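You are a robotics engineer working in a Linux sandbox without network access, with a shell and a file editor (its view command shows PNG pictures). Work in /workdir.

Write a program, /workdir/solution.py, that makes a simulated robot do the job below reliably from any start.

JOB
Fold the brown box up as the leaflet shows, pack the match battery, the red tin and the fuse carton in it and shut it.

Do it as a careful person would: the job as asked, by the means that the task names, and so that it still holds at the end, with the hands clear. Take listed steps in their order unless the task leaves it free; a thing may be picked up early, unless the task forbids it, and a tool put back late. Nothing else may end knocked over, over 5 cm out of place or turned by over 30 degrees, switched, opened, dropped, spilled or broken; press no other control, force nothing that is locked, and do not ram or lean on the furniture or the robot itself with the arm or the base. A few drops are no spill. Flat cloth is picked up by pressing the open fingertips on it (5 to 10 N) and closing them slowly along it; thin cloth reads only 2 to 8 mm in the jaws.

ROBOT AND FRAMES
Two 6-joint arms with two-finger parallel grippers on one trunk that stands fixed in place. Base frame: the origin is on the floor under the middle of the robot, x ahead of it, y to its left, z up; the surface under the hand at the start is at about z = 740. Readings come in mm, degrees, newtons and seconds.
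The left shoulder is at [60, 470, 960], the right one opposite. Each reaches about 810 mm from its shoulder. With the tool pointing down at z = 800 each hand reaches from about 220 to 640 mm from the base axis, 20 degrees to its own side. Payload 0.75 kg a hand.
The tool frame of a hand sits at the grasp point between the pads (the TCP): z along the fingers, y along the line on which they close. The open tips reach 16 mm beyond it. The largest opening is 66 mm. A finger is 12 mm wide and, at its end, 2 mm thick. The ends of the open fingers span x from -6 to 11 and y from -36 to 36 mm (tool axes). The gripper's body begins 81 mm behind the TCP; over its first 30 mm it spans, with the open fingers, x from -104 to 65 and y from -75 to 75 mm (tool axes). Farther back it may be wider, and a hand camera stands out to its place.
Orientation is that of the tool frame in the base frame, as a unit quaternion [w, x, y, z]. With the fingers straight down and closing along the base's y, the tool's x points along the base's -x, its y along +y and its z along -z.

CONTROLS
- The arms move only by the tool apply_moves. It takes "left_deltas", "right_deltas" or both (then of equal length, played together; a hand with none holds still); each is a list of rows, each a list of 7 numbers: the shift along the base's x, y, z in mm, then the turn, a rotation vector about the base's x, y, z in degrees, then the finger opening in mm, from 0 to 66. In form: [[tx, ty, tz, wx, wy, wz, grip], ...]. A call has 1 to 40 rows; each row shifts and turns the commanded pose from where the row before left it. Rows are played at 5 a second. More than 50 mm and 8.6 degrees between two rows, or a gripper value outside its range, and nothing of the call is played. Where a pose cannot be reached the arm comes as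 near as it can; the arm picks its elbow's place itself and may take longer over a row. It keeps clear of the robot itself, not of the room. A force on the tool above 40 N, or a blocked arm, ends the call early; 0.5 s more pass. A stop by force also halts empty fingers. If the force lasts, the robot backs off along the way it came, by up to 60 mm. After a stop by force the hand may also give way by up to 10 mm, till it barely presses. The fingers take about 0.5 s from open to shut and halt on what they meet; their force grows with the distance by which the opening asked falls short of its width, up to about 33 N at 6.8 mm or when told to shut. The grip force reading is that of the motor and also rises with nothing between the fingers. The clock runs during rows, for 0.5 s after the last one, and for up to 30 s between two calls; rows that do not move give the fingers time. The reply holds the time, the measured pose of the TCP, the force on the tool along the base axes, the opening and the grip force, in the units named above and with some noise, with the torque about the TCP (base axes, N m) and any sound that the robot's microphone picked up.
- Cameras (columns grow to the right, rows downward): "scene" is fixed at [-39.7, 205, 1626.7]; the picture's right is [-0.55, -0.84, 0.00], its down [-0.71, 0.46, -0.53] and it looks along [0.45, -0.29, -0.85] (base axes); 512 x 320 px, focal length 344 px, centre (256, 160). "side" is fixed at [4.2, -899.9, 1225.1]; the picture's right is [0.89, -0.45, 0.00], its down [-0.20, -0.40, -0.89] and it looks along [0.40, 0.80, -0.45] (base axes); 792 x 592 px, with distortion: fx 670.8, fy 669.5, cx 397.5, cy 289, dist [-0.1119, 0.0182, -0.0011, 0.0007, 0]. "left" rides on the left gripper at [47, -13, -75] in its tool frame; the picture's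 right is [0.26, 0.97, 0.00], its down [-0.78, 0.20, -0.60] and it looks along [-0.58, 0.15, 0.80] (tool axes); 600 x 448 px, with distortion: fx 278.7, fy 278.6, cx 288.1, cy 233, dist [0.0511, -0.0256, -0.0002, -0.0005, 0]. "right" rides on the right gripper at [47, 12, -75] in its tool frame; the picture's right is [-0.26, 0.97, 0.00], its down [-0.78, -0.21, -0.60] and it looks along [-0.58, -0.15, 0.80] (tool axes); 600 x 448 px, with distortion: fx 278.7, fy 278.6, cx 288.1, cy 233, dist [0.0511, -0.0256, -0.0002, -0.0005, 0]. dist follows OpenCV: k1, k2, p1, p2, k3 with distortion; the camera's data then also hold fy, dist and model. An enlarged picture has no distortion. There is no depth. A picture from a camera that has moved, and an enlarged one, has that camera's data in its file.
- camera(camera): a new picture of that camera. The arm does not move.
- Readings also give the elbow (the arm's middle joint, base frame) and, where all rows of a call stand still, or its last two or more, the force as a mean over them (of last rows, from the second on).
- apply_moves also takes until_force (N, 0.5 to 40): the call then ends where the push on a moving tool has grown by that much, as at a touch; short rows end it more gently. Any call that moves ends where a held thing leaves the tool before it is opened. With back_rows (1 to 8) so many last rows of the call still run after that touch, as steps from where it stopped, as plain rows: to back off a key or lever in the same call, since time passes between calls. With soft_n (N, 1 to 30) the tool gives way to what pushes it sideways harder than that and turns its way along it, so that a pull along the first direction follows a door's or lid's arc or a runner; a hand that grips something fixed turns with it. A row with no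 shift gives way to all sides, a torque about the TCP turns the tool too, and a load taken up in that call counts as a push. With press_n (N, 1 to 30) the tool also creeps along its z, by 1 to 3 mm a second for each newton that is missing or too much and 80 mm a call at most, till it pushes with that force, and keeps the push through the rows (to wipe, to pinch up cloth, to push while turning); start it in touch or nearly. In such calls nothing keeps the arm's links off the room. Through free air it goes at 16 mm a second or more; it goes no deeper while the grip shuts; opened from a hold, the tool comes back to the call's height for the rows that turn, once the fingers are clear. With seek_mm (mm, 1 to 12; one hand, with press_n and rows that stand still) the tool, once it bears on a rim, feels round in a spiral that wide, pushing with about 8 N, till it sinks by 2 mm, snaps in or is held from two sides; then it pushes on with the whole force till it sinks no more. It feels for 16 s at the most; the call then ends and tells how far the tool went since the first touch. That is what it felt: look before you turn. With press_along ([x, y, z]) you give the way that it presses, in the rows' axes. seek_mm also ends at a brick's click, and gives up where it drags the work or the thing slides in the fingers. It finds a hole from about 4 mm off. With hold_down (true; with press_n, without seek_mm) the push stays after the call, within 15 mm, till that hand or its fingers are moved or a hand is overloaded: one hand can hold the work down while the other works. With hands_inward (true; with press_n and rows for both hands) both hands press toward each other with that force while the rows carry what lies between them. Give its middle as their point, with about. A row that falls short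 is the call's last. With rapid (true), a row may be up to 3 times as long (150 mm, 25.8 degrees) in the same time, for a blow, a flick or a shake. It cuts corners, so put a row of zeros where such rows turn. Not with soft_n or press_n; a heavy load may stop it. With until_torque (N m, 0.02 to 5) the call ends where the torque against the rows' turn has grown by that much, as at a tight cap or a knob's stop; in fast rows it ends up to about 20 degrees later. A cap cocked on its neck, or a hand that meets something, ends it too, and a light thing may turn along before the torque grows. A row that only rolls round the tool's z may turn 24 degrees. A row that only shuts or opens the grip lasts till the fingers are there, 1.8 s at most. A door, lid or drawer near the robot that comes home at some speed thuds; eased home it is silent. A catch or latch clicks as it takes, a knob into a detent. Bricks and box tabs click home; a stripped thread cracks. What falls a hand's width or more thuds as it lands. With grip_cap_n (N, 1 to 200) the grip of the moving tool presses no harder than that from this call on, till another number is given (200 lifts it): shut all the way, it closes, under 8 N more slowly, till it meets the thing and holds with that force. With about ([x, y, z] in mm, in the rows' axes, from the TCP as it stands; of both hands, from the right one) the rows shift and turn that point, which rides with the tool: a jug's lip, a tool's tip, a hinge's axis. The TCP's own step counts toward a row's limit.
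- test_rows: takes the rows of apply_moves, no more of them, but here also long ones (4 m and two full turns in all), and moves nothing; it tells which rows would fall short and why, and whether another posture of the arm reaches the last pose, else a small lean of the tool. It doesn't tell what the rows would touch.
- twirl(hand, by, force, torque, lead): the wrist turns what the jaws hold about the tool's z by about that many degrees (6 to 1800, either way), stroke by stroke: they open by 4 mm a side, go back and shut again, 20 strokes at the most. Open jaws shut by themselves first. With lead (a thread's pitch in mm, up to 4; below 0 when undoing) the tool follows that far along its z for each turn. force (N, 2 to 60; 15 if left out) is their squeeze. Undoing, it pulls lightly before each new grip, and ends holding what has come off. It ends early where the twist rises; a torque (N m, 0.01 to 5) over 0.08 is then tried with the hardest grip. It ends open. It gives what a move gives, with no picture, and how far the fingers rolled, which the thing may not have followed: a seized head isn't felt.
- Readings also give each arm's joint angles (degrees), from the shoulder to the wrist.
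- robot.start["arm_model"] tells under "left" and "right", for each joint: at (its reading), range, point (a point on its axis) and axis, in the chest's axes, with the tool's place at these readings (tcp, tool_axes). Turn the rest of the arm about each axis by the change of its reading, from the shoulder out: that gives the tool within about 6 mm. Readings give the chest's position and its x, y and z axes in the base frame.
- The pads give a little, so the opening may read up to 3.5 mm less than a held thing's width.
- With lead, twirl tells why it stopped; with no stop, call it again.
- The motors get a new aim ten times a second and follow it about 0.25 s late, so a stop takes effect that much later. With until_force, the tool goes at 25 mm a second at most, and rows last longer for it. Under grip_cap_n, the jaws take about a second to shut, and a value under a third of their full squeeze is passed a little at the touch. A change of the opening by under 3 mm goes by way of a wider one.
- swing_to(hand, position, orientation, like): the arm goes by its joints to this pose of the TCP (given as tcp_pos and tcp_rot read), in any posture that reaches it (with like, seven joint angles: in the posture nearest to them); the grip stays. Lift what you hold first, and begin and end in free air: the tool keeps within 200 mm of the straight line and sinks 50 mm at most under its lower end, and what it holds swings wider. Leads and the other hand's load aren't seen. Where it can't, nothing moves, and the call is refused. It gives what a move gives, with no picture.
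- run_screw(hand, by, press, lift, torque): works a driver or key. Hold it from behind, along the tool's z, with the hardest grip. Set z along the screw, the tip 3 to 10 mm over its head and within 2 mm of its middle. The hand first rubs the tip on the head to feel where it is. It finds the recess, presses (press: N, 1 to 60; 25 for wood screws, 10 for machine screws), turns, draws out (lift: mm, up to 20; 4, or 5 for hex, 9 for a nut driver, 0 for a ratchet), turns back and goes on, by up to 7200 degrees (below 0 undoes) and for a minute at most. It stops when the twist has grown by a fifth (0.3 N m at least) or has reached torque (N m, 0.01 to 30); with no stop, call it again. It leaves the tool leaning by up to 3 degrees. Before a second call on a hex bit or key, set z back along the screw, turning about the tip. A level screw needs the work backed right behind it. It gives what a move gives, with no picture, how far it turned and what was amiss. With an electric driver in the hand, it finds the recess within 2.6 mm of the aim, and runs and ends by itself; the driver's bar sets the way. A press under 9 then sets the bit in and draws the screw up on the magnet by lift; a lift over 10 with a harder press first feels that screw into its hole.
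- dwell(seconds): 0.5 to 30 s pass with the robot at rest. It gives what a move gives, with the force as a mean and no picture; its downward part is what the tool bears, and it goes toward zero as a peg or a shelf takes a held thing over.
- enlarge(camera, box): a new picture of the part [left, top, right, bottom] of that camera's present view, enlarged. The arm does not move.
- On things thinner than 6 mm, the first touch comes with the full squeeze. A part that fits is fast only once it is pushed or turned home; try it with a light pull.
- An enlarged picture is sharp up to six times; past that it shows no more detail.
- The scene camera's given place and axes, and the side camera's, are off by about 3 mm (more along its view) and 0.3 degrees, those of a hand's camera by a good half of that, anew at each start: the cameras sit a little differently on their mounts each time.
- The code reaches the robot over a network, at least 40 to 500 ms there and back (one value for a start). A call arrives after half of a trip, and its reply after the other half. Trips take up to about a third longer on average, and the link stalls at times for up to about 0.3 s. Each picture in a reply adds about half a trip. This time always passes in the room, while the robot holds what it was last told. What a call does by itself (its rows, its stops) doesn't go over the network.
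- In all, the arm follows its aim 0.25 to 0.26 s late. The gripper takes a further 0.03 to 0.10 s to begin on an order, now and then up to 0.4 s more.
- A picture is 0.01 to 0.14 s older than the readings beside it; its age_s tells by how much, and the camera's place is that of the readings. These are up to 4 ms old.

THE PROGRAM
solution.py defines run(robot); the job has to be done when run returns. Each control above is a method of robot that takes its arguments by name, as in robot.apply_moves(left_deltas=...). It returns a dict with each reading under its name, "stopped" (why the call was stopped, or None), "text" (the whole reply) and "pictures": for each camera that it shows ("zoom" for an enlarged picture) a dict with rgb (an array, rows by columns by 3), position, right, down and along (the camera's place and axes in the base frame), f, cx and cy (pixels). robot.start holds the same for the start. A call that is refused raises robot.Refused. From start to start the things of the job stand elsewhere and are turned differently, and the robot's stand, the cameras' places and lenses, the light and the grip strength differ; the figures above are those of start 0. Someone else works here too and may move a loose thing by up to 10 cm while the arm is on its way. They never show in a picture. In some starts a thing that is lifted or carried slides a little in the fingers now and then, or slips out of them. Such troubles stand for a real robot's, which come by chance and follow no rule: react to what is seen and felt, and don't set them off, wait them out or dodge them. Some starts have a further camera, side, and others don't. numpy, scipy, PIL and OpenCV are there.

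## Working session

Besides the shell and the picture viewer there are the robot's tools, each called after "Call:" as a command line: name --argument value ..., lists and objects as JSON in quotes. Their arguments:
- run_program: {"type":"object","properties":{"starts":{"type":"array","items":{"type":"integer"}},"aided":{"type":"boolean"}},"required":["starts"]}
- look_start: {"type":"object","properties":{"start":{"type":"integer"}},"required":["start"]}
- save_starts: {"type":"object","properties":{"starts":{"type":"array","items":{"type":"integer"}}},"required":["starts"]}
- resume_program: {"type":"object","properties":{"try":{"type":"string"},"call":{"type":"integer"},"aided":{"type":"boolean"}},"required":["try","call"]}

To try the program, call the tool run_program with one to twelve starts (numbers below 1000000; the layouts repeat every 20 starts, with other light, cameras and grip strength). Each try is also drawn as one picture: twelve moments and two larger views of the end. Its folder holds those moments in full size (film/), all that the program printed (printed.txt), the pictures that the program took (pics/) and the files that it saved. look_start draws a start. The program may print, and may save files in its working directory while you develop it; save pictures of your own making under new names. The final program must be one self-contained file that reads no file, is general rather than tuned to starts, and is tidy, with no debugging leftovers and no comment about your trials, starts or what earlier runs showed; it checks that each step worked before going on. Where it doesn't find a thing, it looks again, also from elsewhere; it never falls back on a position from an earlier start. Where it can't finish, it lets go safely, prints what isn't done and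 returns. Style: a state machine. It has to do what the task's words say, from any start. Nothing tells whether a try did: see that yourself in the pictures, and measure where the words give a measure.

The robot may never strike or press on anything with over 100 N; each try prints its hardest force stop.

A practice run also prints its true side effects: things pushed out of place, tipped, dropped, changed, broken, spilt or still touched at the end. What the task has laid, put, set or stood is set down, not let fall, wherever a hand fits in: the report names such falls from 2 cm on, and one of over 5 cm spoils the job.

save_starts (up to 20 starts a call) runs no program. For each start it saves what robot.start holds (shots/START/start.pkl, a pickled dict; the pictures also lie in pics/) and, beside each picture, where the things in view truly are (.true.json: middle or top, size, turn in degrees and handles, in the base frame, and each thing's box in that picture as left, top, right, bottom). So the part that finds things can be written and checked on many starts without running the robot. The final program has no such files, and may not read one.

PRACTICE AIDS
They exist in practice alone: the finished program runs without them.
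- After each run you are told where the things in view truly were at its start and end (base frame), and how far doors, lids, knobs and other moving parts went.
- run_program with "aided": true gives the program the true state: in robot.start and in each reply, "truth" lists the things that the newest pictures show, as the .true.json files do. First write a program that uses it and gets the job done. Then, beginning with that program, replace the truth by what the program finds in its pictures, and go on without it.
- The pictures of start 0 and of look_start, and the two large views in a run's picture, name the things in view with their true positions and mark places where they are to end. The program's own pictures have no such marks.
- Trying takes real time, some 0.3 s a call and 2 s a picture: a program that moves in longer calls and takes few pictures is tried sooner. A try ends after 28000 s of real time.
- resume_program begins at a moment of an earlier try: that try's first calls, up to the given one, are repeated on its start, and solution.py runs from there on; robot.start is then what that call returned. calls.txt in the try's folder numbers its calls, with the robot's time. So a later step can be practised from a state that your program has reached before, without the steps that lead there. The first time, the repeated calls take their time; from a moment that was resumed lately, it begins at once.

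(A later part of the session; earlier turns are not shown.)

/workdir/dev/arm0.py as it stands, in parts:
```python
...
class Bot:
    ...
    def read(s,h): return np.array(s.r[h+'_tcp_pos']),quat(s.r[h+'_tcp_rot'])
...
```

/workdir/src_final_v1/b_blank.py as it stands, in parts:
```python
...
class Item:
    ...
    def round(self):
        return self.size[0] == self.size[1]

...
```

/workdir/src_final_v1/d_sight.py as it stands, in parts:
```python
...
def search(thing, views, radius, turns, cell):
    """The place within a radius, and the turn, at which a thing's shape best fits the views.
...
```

```bash
cd /workdir; grep -v "agree\|^  [LR] \[" runs/093_start47/dbg.txt | sed -n '/===.*CREASE_INNER/,$p' | grep -v "^ *plan" | cut -c1-200 | head -150
```

```text
===== 256 487.6 CREASE_INNER
261 498.9 LOOK 13 fs:74 ns:80 ffe:87 nfe:87 fbe:88 nbe:88 | 377.4 -230.6 0.8   TRUE fbe:86 fs:74 ffe:85 nbe:85 nfe:84 ns:80 | 380 -228 1
265 508.2   table in [-9.5  3.8] out [57.6 -2. ] phi -5 F [-1.  1. 15.] g 65.4 0.0  | 380 -228 1
267 511.3   landed in [-9.7  0.8] out [58.3  0.8] phi -0 F [-6.  4. 12.] g 66.0 0.2  | 380 -228 1
268 512.5   lowered in [-9.7  0.5] out [58.3 -1.7] phi -2 F [-8.  6.  9.] g 66.0 0.4  | 380 -228 1
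269 513.8   bite in [-1.5  0.8] out [49.6 -1.7] phi -3 F [-8.  6. 12.] g 49.1 6.9 top:0 | 381 -228 1
270 515.0   roll in [-1.   0.7] out [49.4 -2.1] phi -3 F [ 3. -2. 20.] g 48.5 5.1  | 381 -228 1
271 516.3   roll in [0.1 0.1] out [48.7 -0.9] phi -1 F [10. -6. 28.] g 46.6 12.4 inner:2 | 381 -229 1
272 518.5   roll in [-0.  0.] out [48.3  5.1] phi 6 F [ 7. -0. 27.] g 46.6 12.4 inner:9 | 381 -229 1
273 521.7   roll in [-0.3  0.2] out [44.5 18.4] phi 22 F [ 4. -1. 29.] g 46.4 19.1 inner:24 | 381 -229 1
274 525.2   roll in [-0.4  1. ] out [30.  37.6] phi 50 F [ 2.  1. 20.] g 45.5 18.5 inner:49 top:4 | 381 -229 1
275 527.0   spread in [-1.5  0.5] out [34.4 44.5] phi 51 F [ 1. -0. 15.] g 54.8 0.1 inner:21 top:-0 | 381 -229 1
276 530.2   roll in [-2.   0.6] out [56.6  0.2] phi -0 F [-3.  3. 13.] g 56.6 0.0  | 381 -229 1
277 531.7   spread in [-2.4  0.6] out [42.9  0.1] phi -1 F [10. -7. 15.] g 43.3 18.3  | 379 -230 1
278 536.1   roll in [-2.6  1.3] out [25.9 34.3] phi 49 F [-2.  2. 18.] g 41.6 15.4 inner:67 top:4 | 379 -230 1
279 537.5   spread in [-3.2  0.8] out [33.4 43.6] phi 49 F [ 2. -1. 11.] g 54.3 0.0 inner:33 top:-0 | 379 -231 1
280 540.7   roll in [-3.7  0.3] out [54.5 -0.3] phi -1 F [-4.  4. 15.] g 56.2 0.2  | 379 -231 1
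281 542.2   spread in [-1.6  0.6] out [32.  -0.1] phi -1 F [ 8. -7. 16.] g 31.6 2.8 inner:46 | 379 -229 1
282 543.9   spread in [3.8 1.5] out [7.8 1.5] phi -0 F [ 5. -3.  8.] g 2.0 32.9 inner:79 top:9 | 379 -222 1
283 545.2   pinch in [3.6 1.5] out [7.5 1.5] phi -0 F [ 7. -4.  8.] g 1.9 32.9  | 379 -222 1
285 548.7   left in [-13.9  72.2] out [32.2 72.5] phi 0 F [-1. -0. -4.] g 44.1 0.1 inner:42 top:1 front:1 | 379 -234 1
289 556.7 LOOK 14 fs:74 ns:80 ffe:86 nfe:86 fbe:87 nbe:87 inner:47 | 376.0 -237.3 0.7   TRUE fbe:85 fs:74 inner:42 ffe:84 nbe:85 nfe:83 ns:80 | 379 -234 1
===== 289 556.7 FRONT
293 565.3   pinched in [-2.7 17.5] out [ 1.2 17.5] phi 0 F [2. 2. 3.] g 1.9 32.9 ns:89 | 379 -234 1
294 569.4 R hauled [-95.5  -2.5  20.9] F [ -1. -10.   8.] g 1.9 33.3  | 377 1 -5
298 574.0 R hauled [-105.9    0.7   21.1] F [-2. -3.  0.] g 1.9 33.4  | 367 7 -4
300 577.4   left in [-16.9  70.9] out [29.3 71.1] phi 0 F [-1. -0. -4.] g 44.4 0.1 ns:82 | 369 5 -4
310 594.6 LOOK 15 fs:74 ns:82 ffe:86 nfe:85 fbe:86 nbe:87 inner:45 | 367.2 2.2 -4.4   TRUE fbe:85 fs:74 inner:42 ffe:84 nbe:85 nfe:83 ns:82 | 369 5 -4
314 602.6 R pressed [ -2.3 -34.6   5.7] F [ 0. -0. 19.] g 18.2 0.2  | 369 5 -4
316 606.5 L behind [ 51.6 181.6  17.8] F [-4.  1.  3.] g 0.0 25.5  | 369 5 -4
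318 611.1 L up [ 54.9 146.   39.8] F [ 1.  4. -6.] g 0.0 25.5 inner:67 top:8 front:14 | 369 5 -4
319 613.2 L up [ 54.8 118.5  60.7] F [-4.  6.  3.] g 32.4 0.0 inner:76 top:10 front:40 | 369 5 -4
320 615.7 L up [54.1 90.9 70.9] F [ 1.  2. -2.] g 65.8 0.1 front:62 | 369 5 -4
321 617.4 L behind the front [52.6 93.2 68.3] F [2. 2. 6.] g 65.9 0.4 inner:80 front:58 | 369 5 -4
322 619.1 L roll [47.4 71.5 77.4] F [-3.  5.  4.] g 46.4 2.2 inner:67 top:5 front:77 nfe:87 | 369 5 -4
323 620.6 L roll [46.1 58.4 69.8] F [ 2.  3. -1.] g 51.0 1.2 inner:74 top:8 front:84 ffe:93 | 369 5 -4
324 622.3 L roll [44.4 47.  66. ] F [-0.  3.  1.] g 53.2 2.6 inner:72 front:93 ffe:106 nfe:109 ns:80 | 369 5 -4
325 623.8 L roll [45.8 44.1 63. ] F [-9.  9. 13.] g 49.9 0.5 fs:76 top:10 front:95 ffe:110 nfe:125 | 369 5 -4
326 625.3 L roll [47.  43.  60.7] F [-12.  15.  24.] g 49.9 1.4 top:12 nfe:123 | 370 4 -5
327 626.8 L roll [47.7 42.7 58.5] F [-9. 13. 34.] g 48.1 8.3 fs:78 inner:75 ffe:112 nfe:120 | 370 4 -5
   >> 328 stopped in row 3 (left hand): the force on the tool passed its limit at 40 N (the readings are from after the stop); the commanded pose is now the measured one
328 628.4 L roll [48.7 41.  58.1] F [ 3. -0.  5.] g 50.1 5.9 inner:83 top:8 front:93 nfe:107 | 370 3 -5
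329 630.4 L roll [55.3 46.6 57.7] F [-12.   9.  27.] g 32.3 7.3 fs:81 top:11 | 374 -4 -6
330 632.0 L roll [55.2 47.6 56.7] F [-14.  10.  28.] g 29.4 24.1 inner:89 top:6 | 374 -4 -6
331 633.5 L roll [55.5 48.5 56.6] F [-13.   8.  27.] g 27.7 33.2 inner:96 top:1 nfe:105 | 374 -4 -6
332 635.0 L roll [55.6 49.1 55.6] F [-12.   7.  27.] g 26.4 33.1 fs:83 top:3 ns:82 | 374 -4 -6
333 636.6 L rolled [56.1 62.8 54.5] F [-13.   7.  25.] g 25.6 33.1 inner:99 ffe:110 | 374 -4 -6
343 653.0 LOOK 16 fs:74 ns:82 ffe:85 nfe:84 fbe:86 nbe:88 front:48 top:1 inner:66 | 371.2 -32.5 -8.9   TRUE fbe:85 fs:74 inner:59 front:53 ffe:85 nbe:84 nfe:84 ns:82 | 373 -29 -9
===== 343 653.0 FRONT
348 662.8   pinched in [-1.8 16.9] out [ 1.9 17. ] phi 1 F [-1. -1.  4.] g 1.7 32.9 nfe:87 ns:90 | 373 -29 -9
349 664.1 R hauled [-103.4   -2.1   20.9] F [-4. -9.  1.] g 1.7 33.4  | 369 3 -5
350 665.2 R hauled [-101.8    2.    20.9] F [-3. -8.  4.] g 1.7 33.5  | 371 8 -5 tilt 1
352 668.5   left in [-13.9  66.2] out [32.3 66.7] phi 0 F [ 0. -0. -3.] g 44.4 0.0 nfe:84 ns:82 | 371 8 -5
362 685.5 LOOK 17 fs:75 ns:82 ffe:85 nfe:84 fbe:85 nbe:87 front:52 top:-2 inner:62 | 368.5 5.1 -4.7   TRUE fbe:85 fs:74 inner:59 front:52 ffe:85 nbe:84 nfe:84 ns:82 | 371 8 -5
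366 694.0 R pressed [ -2.7 -34.    5.7] F [-1.  2. 16.] g 18.0 0.0  | 371 8 -5
370 699.8 L behind [ 52.3 130.9  78.6] F [ 4. -1. -0.] g 0.1 25.3  | 371 8 -5
372 704.0 L up [ 54.3 100.2  66.9] F [-5.  4.  5.] g 0.1 25.8 inner:79 front:59 | 371 8 -5
373 705.8 L up [52.1 97.  65.5] F [ 8. -3.  0.] g 33.3 0.9 inner:86 top:5 | 371 8 -5
374 707.5 L up [50.6 91.8 66.1] F [ 7. -2. -0.] g 66.2 0.0 inner:88 | 371 8 -5
375 709.3 L behind the front [50.  95.8 65.6] F [ 2. -0.  4.] g 66.2 0.0 front:57 | 371 8 -5
376 710.9 L roll [48.4 72.5 76.5] F [-4.  4.  3.] g 46.1 0.7 inner:70 front:76 nfe:86 | 371 8 -5
377 712.4 L roll [47.9 59.2 69.2] F [ 1.  2. -2.] g 50.5 1.6 inner:79 front:83 ffe:92 | 371 8 -5
378 714.3 L roll [47.5 48.9 65.6] F [-2.  3. -1.] g 51.7 1.0 inner:78 front:91 ffe:104 nfe:96 ns:80 | 371 8 -5
379 715.8 L roll [48.5 43.2 62.7] F [-9.  8. 13.] g 50.4 1.4 fs:76 inner:75 top:7 front:94 ffe:108 nfe:120 | 371 7 -5
380 717.3 L roll [49.7 42.  60.2] F [-12.  12.  22.] g 49.3 1.7 top:10 | 371 7 -5
381 718.9 L roll [50.4 41.6 58.5] F [-8.  9. 34.] g 49.6 11.7 fs:78 inner:80 nfe:116 | 371 7 -5
   >> 382 stopped in row 3 (left hand): the force on the tool passed its limit at 41 N (the readings are from after the stop); the commanded pose is now the measured one
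382 720.2 L roll [51.8 35.7 62.2] F [ 3. -2.  1.] g 63.8 0.0 inner:83 top:5 front:92 ffe:102 nfe:96 | 372 6 -5
383 722.3 L roll [57.  46.8 57.9] F [-9.  7. 32.] g 35.3 16.0 inner:89 ffe:104 nfe:104 | 374 2 -6
384 724.0 L roll [57.4 47.4 56.6] F [-11.   9.  33.] g 33.2 25.4 fs:80 inner:92 top:3 | 374 2 -6
385 725.5 L roll [57.4 48.1 55.7] F [-12.   8.  30.] g 31.4 33.5 inner:98 top:1 ffe:103 nfe:103 | 374 2 -6
386 727.0 L roll [57.6 49.1 53.9] F [-10.   7.  29.] g 29.9 29.3 fs:82 inner:100 ns:82 | 374 2 -6
387 729.1 L rolled [58.1 66.  52.4] F [-12.  11.  27.] g 26.6 32.0 inner:106 ffe:100 nfe:100 | 374 2 -6
397 746.6 LOOK 18 fs:74 ns:82 ffe:85 nfe:84 fbe:85 nbe:88 front:51 top:20 inner:53 | 376.2 -11.6 -7.3   TRUE fbe:84 fs:74 inner:70 front:54 ffe:85 nbe:84 nfe:84 ns:82 | 378 -9 -7
===== 397 746.6 FRONT
401 755.0   pinched in [-1.8 16.1] out [ 2.  16.2] phi 0 F [2. 7. 2.] g 1.8 32.8 nfe:87 ns:89 | 378 -9 -7
402 756.3 R hauled [-103.3   -3.1   20.1] F [-3. -8.  0.] g 1.8 32.5  | 369 2 -5
403 757.4 R hauled [-101.     0.7   20.6] F [-2. -6.  2.] g 1.8 32.3  | 372 6 -5 tilt 1
405 760.7   left in [-14.6  68.2] out [31.6 68.5] phi 0 F [-0.  0. -4.] g 44.2 0.0 nfe:84 ns:82 | 372 6 -5
415 777.9 LOOK 19 fs:74 ns:82 ffe:86 nfe:84 fbe:85 nbe:88 front:50 top:22 inner:52 | 369.9 3.2 -5.2   TRUE fbe:84 fs:74 inner:69 front:53 ffe:85 nbe:84 nfe:84 ns:82 | 372 6 -5
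419 786.1 R pressed [ -0.6 -36.7   5.4] F [-1. -3. 20.] g 17.6 0.2  | 372 6 -5
422 790.9 L behind [ 51.2 122.5  79.6] F [-7.  2.  1.] g 0.0 25.4  | 372 6 -5
424 794.8 L up [ 53.3 101.   63.8] F [-6.  4.  3.] g 0.0 25.6 inner:88 top:2 front:56 | 372 6 -5
425 796.5 L up [52.1 96.8 64.2] F [ 7. -3.  0.] g 33.7 0.6 inner:98 front:48 | 372 6 -5
426 798.2 L up [50.5 93.7 65. ] F [ 7. -4. -2.] g 65.9 0.6  | 372 6 -5
427 799.9 L behind the front [49.8 95.3 66.8] F [0. 0. 2.] g 65.9 0.1 inner:94 front:50 | 372 6 -5
428 801.5 L roll [50.5 72.9 77.1] F [-5.  3.  3.] g 46.9 0.7 inner:73 front:75 nfe:86 | 372 6 -5
429 803.2 L roll [50.5 60.9 68.5] F [ 1.  2. -2.] g 50.1 1.1 inner:83 front:81 ffe:91 | 372 6 -5
430 804.8 L roll [50.  50.1 65.4] F [-1.  3. -1.] g 52.5 2.5 front:89 ffe:103 nfe:89 | 372 6 -5
431 806.4 L roll [50.3 44.  60.4] F [-3.  3.  7.] g 50.2 1.6 fs:77 inner:81 top:4 front:95 ffe:111 nfe:123 ns:80 | 372 6 -5
432 808.5 L roll [51.  42.4 57.8] F [-8.  7. 19.] g 49.7 3.5 fs:79 top:8 nfe:120 | 372 6 -5
433 810.0 L roll [51.4 42.7 57.1] F [-9.  9. 30.] g 50.2 12.8 inner:83 | 372 6 -5
434 811.5 L roll [51.5 43.1 56.2] F [-15.  12.  31.] g 49.0 28.4 inner:86 top:6 nfe:118 | 372 6 -5
   >> 435 stopped in row 3 (left hand): the force on the tool passed its limit at 40 N (the readings are from after the stop); the commanded pose is now the measured one
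435 813.2 L roll [52.9 41.9 56. ] F [ 2. -1.  0.] g 48.5 7.4 fs:81 inner:90 front:93 nfe:108 | 372 5 -5
   >> 436 stopped in row 3 (left hand): the force on the tool passed its limit at 40 N (the readings are from after the stop); the commanded pose is now the measured one
436 815.2 L roll [58.9 51.2 59.4] F [ 1. -1.  3.] g 25.5 4.1 inner:94 top:4 front:89 ffe:104 nfe:89 ns:82 | 374 -7 -7
437 817.3 L roll [59.8 54.7 58.3] F [-11.   9.  32.] g 16.1 9.3 fs:82 front:92 ffe:108 nfe:103 | 374 -8 -7
438 818.9 L roll [59.9 55.4 58. ] F [-9.  6. 29.] g 15.2 33.1 inner:99 top:1 | 374 -8 -7
439 820.5 L rolled [60.1 63.4 57.3] F [-7.  3. 27.] g 14.7 33.2 inner:101 ffe:106 nfe:101 | 374 -8 -7
449 838.1 LOOK 20 fs:75 ns:82 ffe:86 nfe:84 fbe:85 nbe:88 front:54 top:1 inner:71 | 370.7 -24.5 -8.3   TRUE fbe:84 fs:74 inner:70 front:54 ffe:85 nbe:84 nfe:84 ns:82 | 373 -21 -8
===== 449 838.1 FRONT
454 847.6   pinched in [-3.7 16.9] out [-0.2 16.9] phi -0 F [-0. -2.  4.] g 1.5 33.3 nfe:87 ns:89 | 375 -22 -8
455 849.0 R hauled [-101.3   -0.1   21.9] F [-3. -9.  1.] g 1.5 32.9  | 371 3 -5 tilt 1
456 850.1 R hauled [-101.     1.1   21.1] F [-3. -9.  1.] g 1.5 33.0  | 371 4 -5
458 853.4   left in [-12.5  64.3] out [33.2 64.8] phi 1 F [-1. -0. -4.] g 43.8 0.1 nfe:84 ns:82 | 370 3 -5
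468 870.9 LOOK 21 fs:74 ns:82 ffe:86 nfe:84 fbe:85 nbe:88 front:53 top:1 inner:70 | 368.4 -0.1 -5.1   TRUE fbe:84 fs:74 inner:69 front:54 ffe:85 nbe:84 nfe:84 ns:82 | 370 3 -5
472 878.9 R pressed [ -0.  -34.4   5.4] F [ 1.  0. 17.] g 18.2 0.0  | 370 3 -5
477 886.0 L behind [ 51.3 123.6  79.3] F [ 1. -1. -5.] g 0.2 25.6  | 370 3 -5
479 890.2 L up [53.1 97.7 66.6] F [-6.  4.  4.] g 0.2 25.4 inner:88 front:56 | 370 3 -5
480 891.9 L up [51.7 95.9 63.9] F [ 1. -1. -1.] g 33.4 0.3 inner:101 top:4 front:45 | 370 3 -5
481 893.6 L up [50.9 92.5 66.4] F [ 6. -4. -2.] g 65.9 0.1 inner:99 front:48 | 370 3 -5
482 895.3 L behind the front [50.5 94.1 66.6] F [1. 0. 4.] g 65.9 0.0 inner:97 | 370 3 -5
483 897.0 L roll [52.8 73.8 79.6] F [-2.  2.  2.] g 46.2 0.5 inner:70 top:2 front:76 nfe:86 | 370 3 -5
484 898.6 L roll [51.  61.4 68.8] F [ 0.  2. -2.] g 50.7 1.4 inner:84 front:80 ffe:90 | 370 3 -5
485 900.1 L roll [50.1 51.1 65.4] F [-0.  2. -2.] g 52.3 1.8 front:88 ffe:102 nfe:89 | 370 3 -5
486 901.7 L roll [50.7 45.4 59.9] F [-5.  3.  7.] g 49.4 1.8 fs:77 top:4 front:95 ffe:113 nfe:125 ns:80 | 370 3 -5
487 903.2 L roll [51.2 44.7 58.2] F [-11.  10.  18.] g 49.4 1.3 inner:81 top:7 | 370 3 -5
488 904.8 L roll [51.4 44.3 57.7] F [-9.  9. 28.] g 48.5 5.5 fs:79 top:10 ffe:115 nfe:121 | 370 3 -5
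489 906.3 L roll [51.6 44.7 56.9] F [-15.  12.  33.] g 46.7 21.6 inner:83 top:8 | 370 2 -5
   >> 490 stopped in row 3 (left hand): the force on the tool passed its limit at 40 N (the readings are from after the stop); the commanded pose is now the measured one
490 908.1 L roll [52.8 40.2 58. ] F [ 7. -7.  7.] g 54.1 0.6 inner:88 top:5 front:92 ffe:109 nfe:102 | 371 2 -5
491 909.6 L roll [62.  48.5 58.5] F [-10.   9.  22.] g 22.3 5.6 ffe:112 nfe:110 | 377 -13 -6
492 911.1 L roll [62.  49.2 58.2] F [-8.  7. 20.] g 20.4 23.3 fs:82 inner:94 top:2 ns:81 | 377 -13 -6
493 912.6 L roll [62.3 49.6 57.7] F [-6.  5. 21.] g 19.8 32.7 inner:96 | 377 -13 -6
494 914.1 L rolled [62.3 59.9 56.6] F [-3.  3. 20.] g 19.3 33.0 inner:98 | 377 -13 -6
504 931.6 LOOK 22 fs:75 ns:83 ffe:86 nfe:84 fbe:85 nbe:89 front:48 top:34 inner:79 | 375.7 -31.5 -7.5   TRUE fbe:84 fs:74 inner:70 front:54 ffe:85 nbe:84 nfe:84 ns:82 | 378 -28 -7
===== 504 931.6 FRONT
```

```bash
cd /workdir && grep -v "agree\|^  [LR] \[" runs/093_start48/dbg.txt | sed -n '/===.* FRONT/,/===.*FAR_WING/p' | grep -v "^ *plan" | cut -c1-200 | head -90
```

```text
===== 335 523.9 FRONT
339 530.7   pinched in [-4.9 18.2] out [-0.7 18.3] phi 0 F [3. 2. 2.] g 2.2 21.3 ns:90 | 373 -233 2
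340 534.5 R hauled [-96.   -1.4  20.9] F [ -2. -10.   8.] g 2.2 20.8  | 373 3 -5
342 536.1 R hauled [-103.     2.7   21.1] F [2. 2. 1.] g 2.2 21.5  | 366 9 -4
344 538.7   left in [-27.2  74.2] out [18.5 74.1] phi -0 F [-0.  0. -4.] g 43.9 0.0 ns:80 | 363 10 -4
354 552.3 LOOK 18 fs:80 ns:81 ffe:86 nfe:85 fbe:85 nbe:87 inner:40 | 366.4 6.7 -4.1   TRUE ns:80 nfe:83 inner:38 fs:79 ffe:83 nbe:83 fbe:84 | 363 10 -4
358 558.1 R pressed [  0.  -36.4   5.6] F [ 0.  0. 19.] g 18.0 0.1  | 363 10 -4
360 561.1 L behind [ 50.5 181.9  17. ] F [-4.  3.  3.] g 0.0 16.0  | 363 10 -4
362 565.0 L up [ 50.5 146.7  37.1] F [-0.  4. -6.] g 0.0 16.3 front:14 top:8 inner:64 | 363 10 -4
363 566.9 L up [ 54.6 115.6  61.3] F [-3.  6.  3.] g 32.8 0.0 front:43 top:10 inner:76 | 363 10 -4
364 568.9 L up [54.4 90.8 71.5] F [ 1.  3. -1.] g 65.3 0.2 front:66 top:8 inner:68 | 363 10 -4
365 570.2 L behind the front [53.8 95.6 70.4] F [2. 3. 5.] g 66.0 0.2 front:61 inner:72 | 363 10 -4
366 571.4 L roll [47.1 71.5 75.9] F [-2.  3.  3.] g 46.5 0.0 front:79 nfe:87 inner:64 ffe:87 | 363 10 -4
367 572.6 L roll [44.4 56.4 68.9] F [ 2.  2. -0.] g 51.2 0.6 front:88 nfe:89 inner:71 ffe:89 | 363 10 -4
368 574.4 L roll [43.6 47.9 63.3] F [-1.  4. -0.] g 51.6 0.8 front:93 top:10 ns:79 nfe:105 inner:74 ffe:104 | 363 10 -4
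369 575.6 L roll [44.7 46.  59.1] F [-9. 10. 13.] g 48.9 0.8 top:12 inner:77 | 363 10 -4
370 576.8 L roll [45.4 45.  58.3] F [-15.  17.  25.] g 48.7 0.4 top:14 | 364 10 -4
371 578.0 L roll [47.1 43.3 57.4] F [-9. 13. 35.] g 49.5 6.2  | 364 9 -4
   >> 372 stopped in row 3 (left hand): the force on the tool passed its limit at 40 N (the readings are from after the stop); the commanded pose is now the measured one
372 579.0 L roll [47.7 41.4 56.5] F [ 3. -2.  1.] g 52.2 6.2 front:91 top:9 nfe:95 inner:86 ffe:102 | 364 9 -4
373 580.3 L roll [51.9 43.4 53.7] F [-13.   9.  26.] g 43.3 20.7 top:6 ns:80 nfe:97 inner:93 fs:81 | 367 7 -5
374 581.5 L roll [52.4 44.3 51.1] F [-13.   9.  25.] g 40.3 21.1 inner:98 | 367 6 -5
375 582.7 L roll [53.5 55.4 34.7] F [-6.  2. 13.] g 27.9 21.5 front:90 top:21 ns:84 nfe:90 inner:116 fs:85 ffe:90 | 367 5 -5
376 583.9 L roll [53.4 59.1 31.3] F [-5. -0. 11.] g 23.9 20.4 top:30 | 367 5 -5
377 585.8 L rolled [54.6 74.  30.1] F [ 2. -4. 12.] g 17.1 20.7 top:34 ns:86 inner:124 fs:86 | 368 5 -5
387 600.0 LOOK 19 fs:82 ns:81 ffe:85 nfe:85 fbe:85 nbe:87 front:52 top:22 inner:69 | 370.5 -5.4 -5.8   TRUE front:52 top:19 ns:80 nfe:84 inner:72 fs:81 ffe:84 nbe:83 fbe:83 | 368 -2 -6
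===== 387 600.0 FRONT
397 614.2 LOOK 20 fs:82 ns:81 ffe:85 nfe:85 fbe:84 nbe:86 front:51 top:24 inner:67 | 370.3 -5.4 -5.8   TRUE front:52 top:19 ns:80 nfe:84 inner:72 fs:81 ffe:84 nbe:83 fbe:83 | 368 -2 -6
401 620.4 R pressed [ -1.9 -33.4   5.5] F [-1.  2. 16.] g 18.6 0.0  | 368 -2 -6
405 625.1 L behind [ 52.6 113.   78.1] F [ 7. -3. -2.] g 0.3 16.5  | 367 -2 -6
407 628.0 L up [52.9 98.  64.6] F [-7.  3.  2.] g 0.3 16.5 inner:77 | 367 -2 -6
408 629.4 L up [51.9 96.5 63. ] F [ 7. -4. -1.] g 33.0 0.5 front:44 top:21 inner:86 | 368 -2 -6
409 630.7 L up [50.  93.5 64. ] F [ 9. -5. -1.] g 66.0 0.0  | 368 -2 -6
410 632.3 L behind the front [50.7 93.8 65.1] F [-1. -0.  3.] g 66.0 0.1 front:46 inner:84 | 368 -2 -6
411 633.5 L roll [54.1 73.4 80. ] F [-2.  1.  2.] g 46.2 0.4 front:76 nfe:86 inner:72 ffe:86 | 368 -2 -6
412 634.7 L roll [51.4 63.9 68.1] F [2. 1. 1.] g 50.6 0.7 front:73 inner:75 | 368 -2 -6
413 635.9 L roll [50.4 54.7 63.2] F [-0.  2.  0.] g 52.2 1.0 front:78 nfe:88 inner:78 | 368 -2 -6
   >> 414 stopped in row 3 (left hand): the held thing left the tool; the commanded pose is now the measured one
415 638.9 L roll [50.5 48.6 57.7] F [-6.  4.  2.] g 50.5 1.6 front:83 inner:82 ffe:88 | 368 -2 -6
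416 640.6 L roll [51.8 45.9 55.2] F [-8.  4. 12.] g 51.5 6.4 top:16 nfe:90 inner:88 ffe:90 | 368 -2 -6
417 642.3 L roll [49.8 51.2 35.8] F [ 1. -0.  4.] g 47.0 0.9 front:85 top:25 ns:86 inner:102 fs:86 | 368 0 -5
   >> 418 stopped in row 3 (left hand): the held thing left the tool; the commanded pose is now the measured one
419 644.8 L roll [48.3 58.8 26.7] F [-5.  2.  3.] g 40.5 0.8 front:88 top:29 inner:112 | 367 2 -5
420 646.5 L roll [49.  63.9 19.7] F [-5.  4.  3.] g 30.5 2.9 front:89 top:31 inner:120 | 367 2 -5
421 647.7 L roll [49.7 70.1 16.1] F [-6.  5.  1.] g 21.4 2.7 top:37 inner:125 | 367 0 -5
422 648.9 L roll [50.4 75.7 13.7] F [-7.  5.  1.] g 14.8 6.8 top:47 | 367 0 -6
423 650.2 L roll [50.6 81.  12.4] F [-8.  6.  1.] g 9.1 8.1 top:57 ns:88 inner:122 fs:88 | 367 0 -6
424 651.4 L rolled [52.1 85.4 13.4] F [-0. -1. -0.] g 8.3 21.2  | 368 0 -6
432 661.5 R press 36 [-85.5  81.7  56.1] F [ 5. 12. 28.] g 10.8 1.5 top:65 inner:115 | 370 -1 -6 tilt 1
433 662.7 L draw [53.6 85.3 10.7] F [ 6. -6. 11.] g 9.6 10.1 top:78 inner:102 | 370 -1 -6
   >> 434 heard: click, click
   >> 435 stopped in row 3 (right hand): the force on the tool passed its limit at 42 N (the readings are from after the stop); the commanded pose is now the measured one
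435 664.8 R press 42 [-85.   80.5  53.5] F [ 1. -2.  2.] g 10.2 0.1 top:88 inner:93 | 370 -1 -5 tilt 1
437 667.0 R press 38 [-84.8  80.   53.2] F [ 1.  6. 32.] g 10.3 0.1  | 370 -1 -6
438 668.4 L draw [54.2 85.6  7.8] F [-4.  2. 12.] g 9.5 7.7 top:90 inner:91 | 370 -1 -6
448 682.4 LOOK 21 fs:91 ns:89 ffe:82 nfe:82 fbe:85 nbe:86 front:90 top:79 inner:100 | 373.9 -4.4 -5.9   TRUE front:89 top:88 ns:89 nfe:90 inner:91 fs:89 ffe:90 nbe:82 fbe:83 | 370 -1 -5
===== 448 682.4 FAR_WING
```

```bash
cd /workdir && cat > my/rolls.py <<'E'
import re,sys,glob
for d in sorted(sum([glob.glob(f'runs/{p}*') for p in sys.argv[1:]],[])):
    ang={}; out=[]
    try: L=open(d+'/dbg.txt').read().split('\n')
    except: continue
    look=''
    for l in L:
        t=l.split('TRUE')[1] if 'LOOK' in l and 'TRUE' in l else (l if 'LOOK' not in l else '')
        for k,v in re.findall(r'(\w+):(-?\d+)',t): ang[k]=int(v)
        if 'LOOK' in l and 'TRUE' in l and '|' in l.split('TRUE')[0]:
            e=[float(x) for x in l.split('TRUE')[0].split('|')[1].split()]; tr=[float(x) for x in l.split('TRUE')[1].split('|')[1].split()[:3]]
            look='est-true %.1f %.1f %.1f'%tuple(a-b for a,b in zip(e,tr))
        if 'L behind the front' in l: print('##',d,look,'fs',ang.get('fs'),'ns',ang.get('ns')); out=[]
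        if ' L roll' in l:
            F=re.search(r'F \[(.*?)\]',l)[1].split(); g=re.search(r' g (\S+)',l)[1]
            out.append((ang.get('front'),ang.get('top',0),ang.get('inner'),ang.get('ffe'),ang.get('nfe'),ang.get('fs'),ang.get('ns'),int(float(F[2])),round(float(g))))
        if ' L rolled' in l:
            for n,r in zip('front top inner ffe nfe fs ns Fz gap'.split(),zip(*out)):
                if n in('front','inner','top','ffe','nfe','Fz','gap','fs'): print('   %5s'%n,' '.join('%4d'%x for x in r))
        if re.search(r' (R press \d|L draw)|click',l): print('    ',l[:150])
E
python3 my/rolls.py 093 | grep -v "start47" | cut -c1-150 | awk '/^##/{n++} 1' | grep -v "press\|draw\|click" | head -130
```

```text
## runs/093_start44 est-true -3.8 -0.3 0.0 fs 80 ns 81
   front   74   80   88   91   91   91   90   90   90   90   90   90
     top    6    8    8   10   10   10   16   25   37   49   58   58
   inner   68   77   77   83   89  106  111  114  116  123  121  121
     ffe   86   87   89   94   94   91   91   91   91   91   91   91
     nfe   86   86   89   95   95   91   91   91   91   91   91   91
      fs   80   80   80   80   80   82   82   84   84   88   88   88
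      Fz    4   -1   -1    6   17   13   16   17   13    8    2   -2
     gap   47   51   53   50   50   47   42   33   24   13    8    8
## runs/093_start45 est-true 5.0 0.3 0.1 fs 80 ns 81
   front   78   85   92   92   92   92   92   92   90   90   90   90
     top    7    9    9   12   12   14    5    5   22   34   44   54
   inner   63   71   71   78   78   81   94  100  119  119  124  124
     ffe   87   88  100  100  102  102   99   99   90   90   90   90
     nfe   86   88  100  100  101  101   98   98   90   90   90   90
      fs   80   80   80   80   80   80   80   82   85   85   87   87
      Fz    4    0   -2    8   22   31    3   30   14   13    9    3
     gap   46   51   52   50   50   49   45   40   28   21   14    9
## runs/093_start46 est-true -3.0 0.9 -0.1 fs 81 ns 81
   front   84   91   93   93   93   93   93   91   91   91   91   91
     top    6    9   11   11   13    9    7    9   19   32   44   57
   inner   57   68   75   82   82   90   95  108  118  118  124  122
     ffe   88   93  105  105  105  102  102   92   90   90   90   90
     nfe   88   93  104  104  104  101  101   92   90   90   90   90
      fs   81   81   81   81   81   81   81   84   84   86   86   88
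      Fz    4    0    0    8   23   32   32    0   22   19   17   10
     gap   46   50   52   50   50   49   47   35   23   19   13    8
   front   77   84   93   95   95   95   93   93   93   93   93   93
     top    5    8    8   10   12   12    8   11    6    1    3    3
   inner   67   74   72   72   72   75   83   83   89   96   96   99
     ffe   84   93  106  110  110  112  112  112  112  112  112  110
     nfe   87   87  109  125  123  120  107  107  107  105  105  105
      fs   74   74   74   76   76   78   78   81   81   81   83   83
      Fz    4   -1    1   13   24   34    5   27   28   27   27   25
     gap   46   51   53   50   50   48   50   32   29   28   26   26
   front   76   83   91   94   94   94   92   92   92   92   92   92
     top    5    5    5    7   10   10    5    5    3    1    1    1
   inner   70   79   78   75   75   80   83   89   92   98  100  106
     ffe   85   92  104  108  108  108  102  104  104  103  103  100
     nfe   86   86   96  120  120  116   96  104  104  103  103  100
      fs   74   74   74   76   76   78   78   78   80   80   82   82
      Fz    3   -2   -1   13   22   34    1   32   33   30   29   27
     gap   46   50   52   50   49   50   64   35   33   31   30   27
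   front   75   81   89   95   95   95   95   93   89   92   92   92
     top    2    2    2    4    8    8    6    6    4    4    1    1
   inner   73   83   83   81   81   83   86   90   94   94   99  101
     ffe   85   91  103  111  111  111  111  111  104  108  108  106
     nfe   86   86   89  123  120  120  118  108   89  103  103  101
      fs   74   74   74   77   79   79   79   81   81   82   82   82
      Fz    3   -2   -1    7   19   30   31    0    3   32   29   27
     gap   47   50   52   50   50   50   49   48   26   16   15   15
   front   76   80   88   95   95   95   95   92   92   92   92   92
     top    2    2    2    4    7   10    8    5    5    2    2    2
   inner   70   84   84   84   81   81   83   88   88   94   96   98
     ffe   85   90  102  113  113  115  115  109  112  112  112  112
     nfe   86   86   89  125  125  121  121  102  110  110  110  110
      fs   74   74   74   77   77   79   79   79   79   82   82   82
      Fz    2   -2   -2    7   18   28   33    7   22   20   21   20
     gap   46   51   52   49   49   48   47   54   22   20   20   19
## runs/093_start48 est-true 3.4 -3.3 -0.1 fs 79 ns 80
   front   79   88   93   93   93   93   91   91   91   90   90   90
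     top    8    8   10   12   14   14    9    6    6   21   30   34
   inner   64   71   74   77   77   77   86   93   98  116  116  124
     ffe   87   89  104  104  104  104  102  102  102   90   90   90
     nfe   87   89  105  105  105  105   95   97   97   90   90   90
      fs   79   79   79   79   79   79   79   81   81   85   85   86
      Fz    3    0    0   13   25   35    1   26   25   13   11   12
     gap   46   51   52   49   49   50   52   43   40   28   24   17
## runs/093_start48 est-true 2.3 -3.4 0.2 fs 81 ns 80
   front   76   73   78   83   83   85   88   89   89   89   89   89
     top   21   21   21   21   16   25   29   31   37   47   57   57
   inner   72   75   78   82   88  102  112  120  125  125  122  122
     ffe   86   86   86   88   90   90   90   90   90   90   90   90
     nfe   86   86   88   88   90   90   90   90   90   90   90   90
      fs   81   81   81   81   81   86   86   86   86   86   88   88
      Fz    2    1    0    2   12    4    3    3    1    1    1    0
     gap   46   51   52   50   52   47   40   30   21   15    9    8
## runs/093_start49 est-true -0.9 -4.0 -0.1 fs 79 ns 82
   front   72   80   91   91   91   91   91   91   91   91   91   91
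     top    6    6    6    9    9   10   14   22   31   44   58   58
   inner   74   82   79   89   94  102  108  114  116  118  121  121
     ffe   85   87   93   93   93   91   91   91   91   91   91   91
     nfe   86   87   93   93   92   92   90   90   90   90   90   90
      fs   79   79   79   79   79   81   81   84   84   86   86   86
      Fz    6    1    0    4   11   12   12   13   11    9    8    5
     gap   47   54   55   49   50   48   41   34   27   19    8    8
## runs/093_start51 est-true -0.6 2.2 0.9 fs 78 ns 81
   front   74   80   88   91   91   91   90   90   90   90   90   90
     top    7    9    9    9   10   10   10   17   24   32   41   56
   inner   66   75   75   80   85   93  106  110  112  114  117  123
     ffe   85   87   89   94   94   94   90   90   90   90   90   90
     nfe   86   86   89   95   95   95   90   90   90   90   90   90
      fs   78   78   78   78   78   80   82   82   84   84   86   86
      Fz    4   -1   -2    6   19   24   21   20   20   19   16    8
     gap   46   50   52   50   50   47   41   36   31   26   20    9
## runs/093_start52 est-true 4.4 2.9 0.5 fs 79 ns 82
   front   79   85   92   92   92   92   92   92   90   90   90   90
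     top    6    8    8   12   12   15   12    6   16   24   38   45
   inner   58   70   70   78   78   78   87   96  122  125  125  125
     ffe   87   88  101  101  101  103  102   99   90   90   90   90
     nfe   87   87  103  103  105  105  105  102   90   90   90   90
      fs   79   79   79   79   79   79   81   81   85   85   87   87
      Fz    3   -2   -1    7   21   30   32    4   18   16   14    7
     gap   46   50   52   50   50   47   44   39   23   18   14   11
```

```bash
cd /workdir && for s in 47 45 46; do echo "## $s"; grep -v "agree\|^  [LR] \[" runs/093_start$s/dbg.txt | sed -n '/===.* FAR_SIDE/,/===.*NEAR_SIDE/p' | cut -c1-170 | head -62 | tail -n +$([ $s = 46 ] && echo 1 || echo 14); done
```

```text
## 47
122 207.7   roll in [-2.1  1.6] out [26.9 34.8] phi 49 F [-4. -2. 19.] g 42.1 16.3 fs:73 | 336 -201 5
123 209.5   spread in [-3.2  1. ] out [34.8 44.3] phi 49 F [ 1. -1. 14.] g 55.6 0.0 fs:35 | 336 -201 5
124 212.5   roll in [-3.8  1. ] out [55.   0.4] phi -1 F [-2.  0. 12.] g 56.8 0.1  | 336 -201 5
125 214.0   spread in [-0.4  1. ] out [32.   0.5] phi -1 F [ 7.  4. 18.] g 30.4 2.0 fs:49 | 339 -201 5
126 215.7   spread in [1.7 1.1] out [6.6 1.1] phi -0 F [ 6.  1. 11.] g 2.9 30.6 fs:86 | 342 -201 5
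127 217.0   pinch in [1.8 1.2] out [5.6 1.2] phi -0 F [ 2.  0. 11.] g 1.8 33.1 fs:88 | 342 -201 5
129 220.5   deep in [0.9 1.6] out [4.6 1.6] phi 0 F [ 8.  4. -3.] g 1.7 32.8  | 341 -200 5
131 225.3   over in [0.8 0.3] out [3.4 3.3] phi 48 F [ 0. -1. 14.] g 2.0 32.7 fs:131 | 341 -199 5
132 228.0   back in [2.1 2.7] out [6.1 2.7] phi 1 F [-6. -4.  7.] g 2.0 33.1 fs:91 | 343 -200 6
135 233.1   wide in [-48.9   1.1] out [18.8  2.2] phi 1 F [-4. -3. 16.] g 65.7 0.1 fs:72 | 335 -201 6
136 236.9   130 in [-46.7   1.3] out [-18.6  27.9] phi 43 F [ 6.  3. 14.] g 36.7 0.0 fs:126 | 336 -202 6
137 239.7   squashed in [-54.1   1.3] out [-31.    9.7] phi 20 F [ 2. -2. 12.] g 22.6 2.0 fs:112 | 310 -211 8
138 242.7   back in [-18.  27.] out [-0.4 27.8] phi 3 F [-5. -3.  1.] g 15.7 0.1 fs:72 | 316 -206 7
140 246.0   left in [-38.9  68.4] out [ 6.7 68.8] phi 1 F [ 1. -0. -4.] g 43.6 0.0  | 316 -206 7
145 252.8 LOOK 9 fs:73 | 312.9 -208.9 7.3   TRUE fs:72 | 316 -206 7
===== 145 252.8 FAR_SIDE
===== 145 252.8 NEAR_SIDE
## 45
121 162.5   spread in [-3.1  0.9] out [42.6  0.2] phi -1 F [10.  4. 13.] g 43.7 15.3  | 321 -199 15
122 166.2   roll in [-4.2  1.3] out [25.3 34.8] phi 49 F [-1.  0. 17.] g 42.7 13.8 fs:72 | 321 -199 15
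123 167.2   spread in [-5.1  0.6] out [32.1 43.6] phi 49 F [ 1. -1. 12.] g 54.9 0.2 fs:34 | 321 -199 15
124 170.2   roll in [-6.2  0.6] out [53.1 -0.1] phi -1 F [-2. -1. 15.] g 57.3 0.0  | 321 -199 15
125 171.4   spread in [-3.1  0.5] out [31.5  0.1] phi -1 F [11.  4. 14.] g 32.6 3.6 fs:46 | 323 -199 15
126 172.8   spread in [-0.5  0.4] out [6.4 0.4] phi -0 F [ 8.  3. 10.] g 4.9 4.3 fs:81 | 326 -198 15
127 173.9   pinch in [-0.5  0.4] out [6.3 0.4] phi -0 F [9. 4. 9.] g 4.8 3.8  | 326 -198 15
129 180.7   deep in [-1.   1.3] out [5.6 1.2] phi -0 F [ 7.  3. -4.] g 4.6 3.5  | 326 -198 15
131 185.4   over in [ 0.3 -0. ] out [3.2 3.2] phi 48 F [-1.  0. 13.] g 2.4 23.4 fs:131 | 328 -198 15
132 187.8   back in [3.1 2.1] out [7.3 2.2] phi 1 F [-5. -2.  6.] g 2.2 23.1 fs:90 | 331 -199 17
135 192.2   wide in [-48.5   0.6] out [18.7  1.2] phi 0 F [-4. -3. 11.] g 65.3 0.1 fs:72 | 327 -201 16
136 195.6   130 in [-46.4   0.7] out [-19.   26.7] phi 44 F [ 6.  3. 15.] g 35.7 0.0 fs:132 | 328 -202 16
137 198.1   squashed in [-50.    9.8] out [-25.4  19.6] phi 22 F [-0. -1. 22.] g 24.5 5.3 ffe:-15 fs:144 fbe:-15 | 327 -203 16
138 200.5   back in [-19.8  22.5] out [-2.1 23.3] phi 2 F [-7. -3.  1.] g 15.7 0.1 ffe:-4 fs:81 fbe:-4 | 315 -209 17
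140 203.6   left in [-39.4  68.7] out [ 6.4 68.9] phi 0 F [-0. -0. -5.] g 43.8 0.0  | 315 -209 17
145 212.1 LOOK 9 fs:82 | 320.5 -209.3 16.8   TRUE ffe:-4 fs:81 fbe:-4 | 315 -209 17
===== 145 212.1 NEAR_SIDE
## 46
===== 103 149.5 FAR_SIDE
110 157.4   table in [-8.8  3.5] out [58.8 -2.5] phi -5 F [ 2.  3. 12.] g 65.9 0.1  | 338 -198 -22
112 160.1   landed in [-8.8 -0.5] out [59.2 -0.2] phi 0 F [ 2.  4. 14.] g 66.0 0.0  | 338 -198 -22
113 161.0   lowered in [-8.8 -0.4] out [59.2 -1.7] phi -1 F [-4. -4. 12.] g 66.0 0.0  | 338 -198 -22
114 162.2   bite in [-2.5 -0.6] out [50.3 -2.5] phi -2 F [-4. -4. 12.] g 50.8 6.9  | 337 -198 -21
115 163.1   roll in [-2.2 -0.7] out [50.1 -2.8] phi -2 F [ 5.  4. 20.] g 50.4 5.3  | 337 -198 -21
116 164.1   roll in [-2.1 -0.9] out [50.1 -2. ] phi -1 F [ 6.  4. 28.] g 50.2 14.3  | 337 -198 -21
117 165.9   roll in [-1.7 -0.9] out [49.8  5.3] phi 7 F [ 8. -1. 27.] g 49.9 14.0 fs:9 | 337 -198 -21
   >> 118 stopped in row 8 (right hand): the force on the tool passed its limit at 40 N (the readings are from after the stop); the commanded pose is now the measured one
118 168.1   roll in [-0.9 -0.3] out [46.2 12.5] phi 15 F [-2. -1.  2.] g 46.8 0.0 fs:1 | 336 -196 -22
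120 171.1   left in [-2.5 67.1] out [45.  79.6] phi 15 F [ 0.  0. -5.] g 47.1 0.0  | 336 -197 -22
125 177.9 LOOK 9 fs:3 | 334.0 -197.5 -21.3   TRUE  | 336 -197 -22
===== 125 177.9 FAR_SIDE
132 186.7   table in [-11.4   4.3] out [55.9 -2.4] phi -6 F [-2. -4. 10.] g 65.6 0.0  | 336 -197 -22
134 189.3   landed in [-11.3  -0.4] out [56.8 -0.2] phi 0 F [-0.  1. 14.] g 66.1 0.3  | 337 -197 -22
135 190.2   lowered in [-11.7  -0.5] out [56.4 -2.3] phi -2 F [-4. -4.  7.] g 66.1 0.1  | 337 -197 -22
136 191.3   bite in [-3.8 -0.5] out [48.5 -2.5] phi -2 F [-5. -5. 10.] g 50.3 6.3  | 335 -196 -22
137 192.2   roll in [-3.8 -0.6] out [48.5 -2.9] phi -3 F [ 2. -1. 21.] g 50.3 5.7  | 335 -196 -22
138 193.4   roll in [-3. -1.] out [48.4 -1.7] phi -1 F [ 8.  7. 30.] g 49.4 13.5 fs:3 | 335 -196 -22
139 195.3   roll in [-2.6 -1.1] out [48.1  4.8] phi 7 F [ 5. -2. 28.] g 49.0 14.2 fs:11 | 335 -196 -22
140 198.0   roll in [-2.1 -0.9] out [44.5 18. ] phi 22 F [ 6. -1. 24.] g 48.3 18.2 fs:26 | 335 -196 -22
141 200.7   roll in [-3.5 -0.2] out [28.5 37.6] phi 50 F [ 6.  4. 19.] g 47.5 19.0 fs:53 | 333 -196 -22
142 202.5   spread in [-4.5 -0.4] out [31.8 43.4] phi 50 F [-3. -4. 18.] g 54.9 0.1 fs:22 | 333 -196 -22
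143 205.4   roll in [-5.2 -0.5] out [53.6 -0.7] phi -0 F [-1. -3. 14.] g 56.8 0.0  | 333 -196 -22
144 206.6   spread in [-3.3 -0.2] out [42.1 -0.3] phi -0 F [ 8.  8. 16.] g 43.4 19.7  | 334 -196 -22
145 210.5   roll in [-3.5  1.9] out [24.2 33.1] phi 48 F [ 2.  1. 17.] g 39.7 12.1 fs:74 | 334 -196 -22
146 212.2   spread in [-5.4 -0.1] out [32.2 42.7] phi 49 F [ 1.  2. 10.] g 55.0 0.1 fs:35 | 333 -196 -22
147 214.9   roll in [-6.3 -0.5] out [52.4 -1. ] phi -1 F [-4. -4. 11.] g 56.7 0.0  | 333 -196 -22
148 216.2   spread in [-3.9 -0.5] out [31.  -0.9] phi -1 F [ 5.  5. 19.] g 32.9 2.5 fs:46 | 335 -196 -22
149 217.7   spread in [-0.3 -0.3] out [ 5.1 -0.3] phi -1 F [ 6.  6. 10.] g 3.4 5.1 fs:82 | 339 -197 -22
150 218.8   pinch in [-0.3 -0.3] out [ 5.1 -0.3] phi -1 F [4. 2. 9.] g 3.4 5.0  | 339 -197 -22
152 226.7   deep in [-4.3  1. ] out [1.4 0.9] phi -0 F [2. 2. 0.] g 3.7 4.0  | 335 -197 -22
154 231.6   over in [-4.8 -1.1] out [-1.9  2.1] phi 48 F [-1. -1. 12.] g 2.4 25.3 fs:130 | 335 -197 -22
155 234.1   back in [-3.8  1.3] out [0.2 1.3] phi 0 F [-3. -5.  8.] g 2.0 25.0 fs:89 | 335 -197 -22
158 238.5   wide in [-53.7  -0.8] out [13.9  0.6] phi 1 F [-4. -5.  8.] g 65.7 0.0 fs:71 | 334 -198 -22
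159 241.8   130 in [-50.1  -0.9] out [-22.7  25. ] phi 43 F [ 6.  5. 14.] g 35.7 0.0 fs:130 | 334 -198 -22
160 244.3   squashed in [-52.3   6.5] out [-26.9  16.4] phi 21 F [ 2. -2. 29.] g 25.3 7.2 ffe:-15 fs:145 fbe:-16 | 333 -198 -22
161 246.9   back in [-21.2  25.1] out [-2.9 26.2] phi 4 F [-4. -5.  1.] g 16.4 0.1 ffe:-4 fs:81 fbe:-5 | 315 -193 -20
163 249.7   left in [-39.8  68. ] out [ 6.2 69.8] phi 2 F [ 0. -1. -4.] g 44.1 0.1  | 315 -193 -20
167 254.7 LOOK 10 fs:83 | 313.7 -192.1 -19.8   TRUE ffe:-4 fs:81 fbe:-5 | 315 -193 -20
===== 167 254.7 NEAR_SIDE
```

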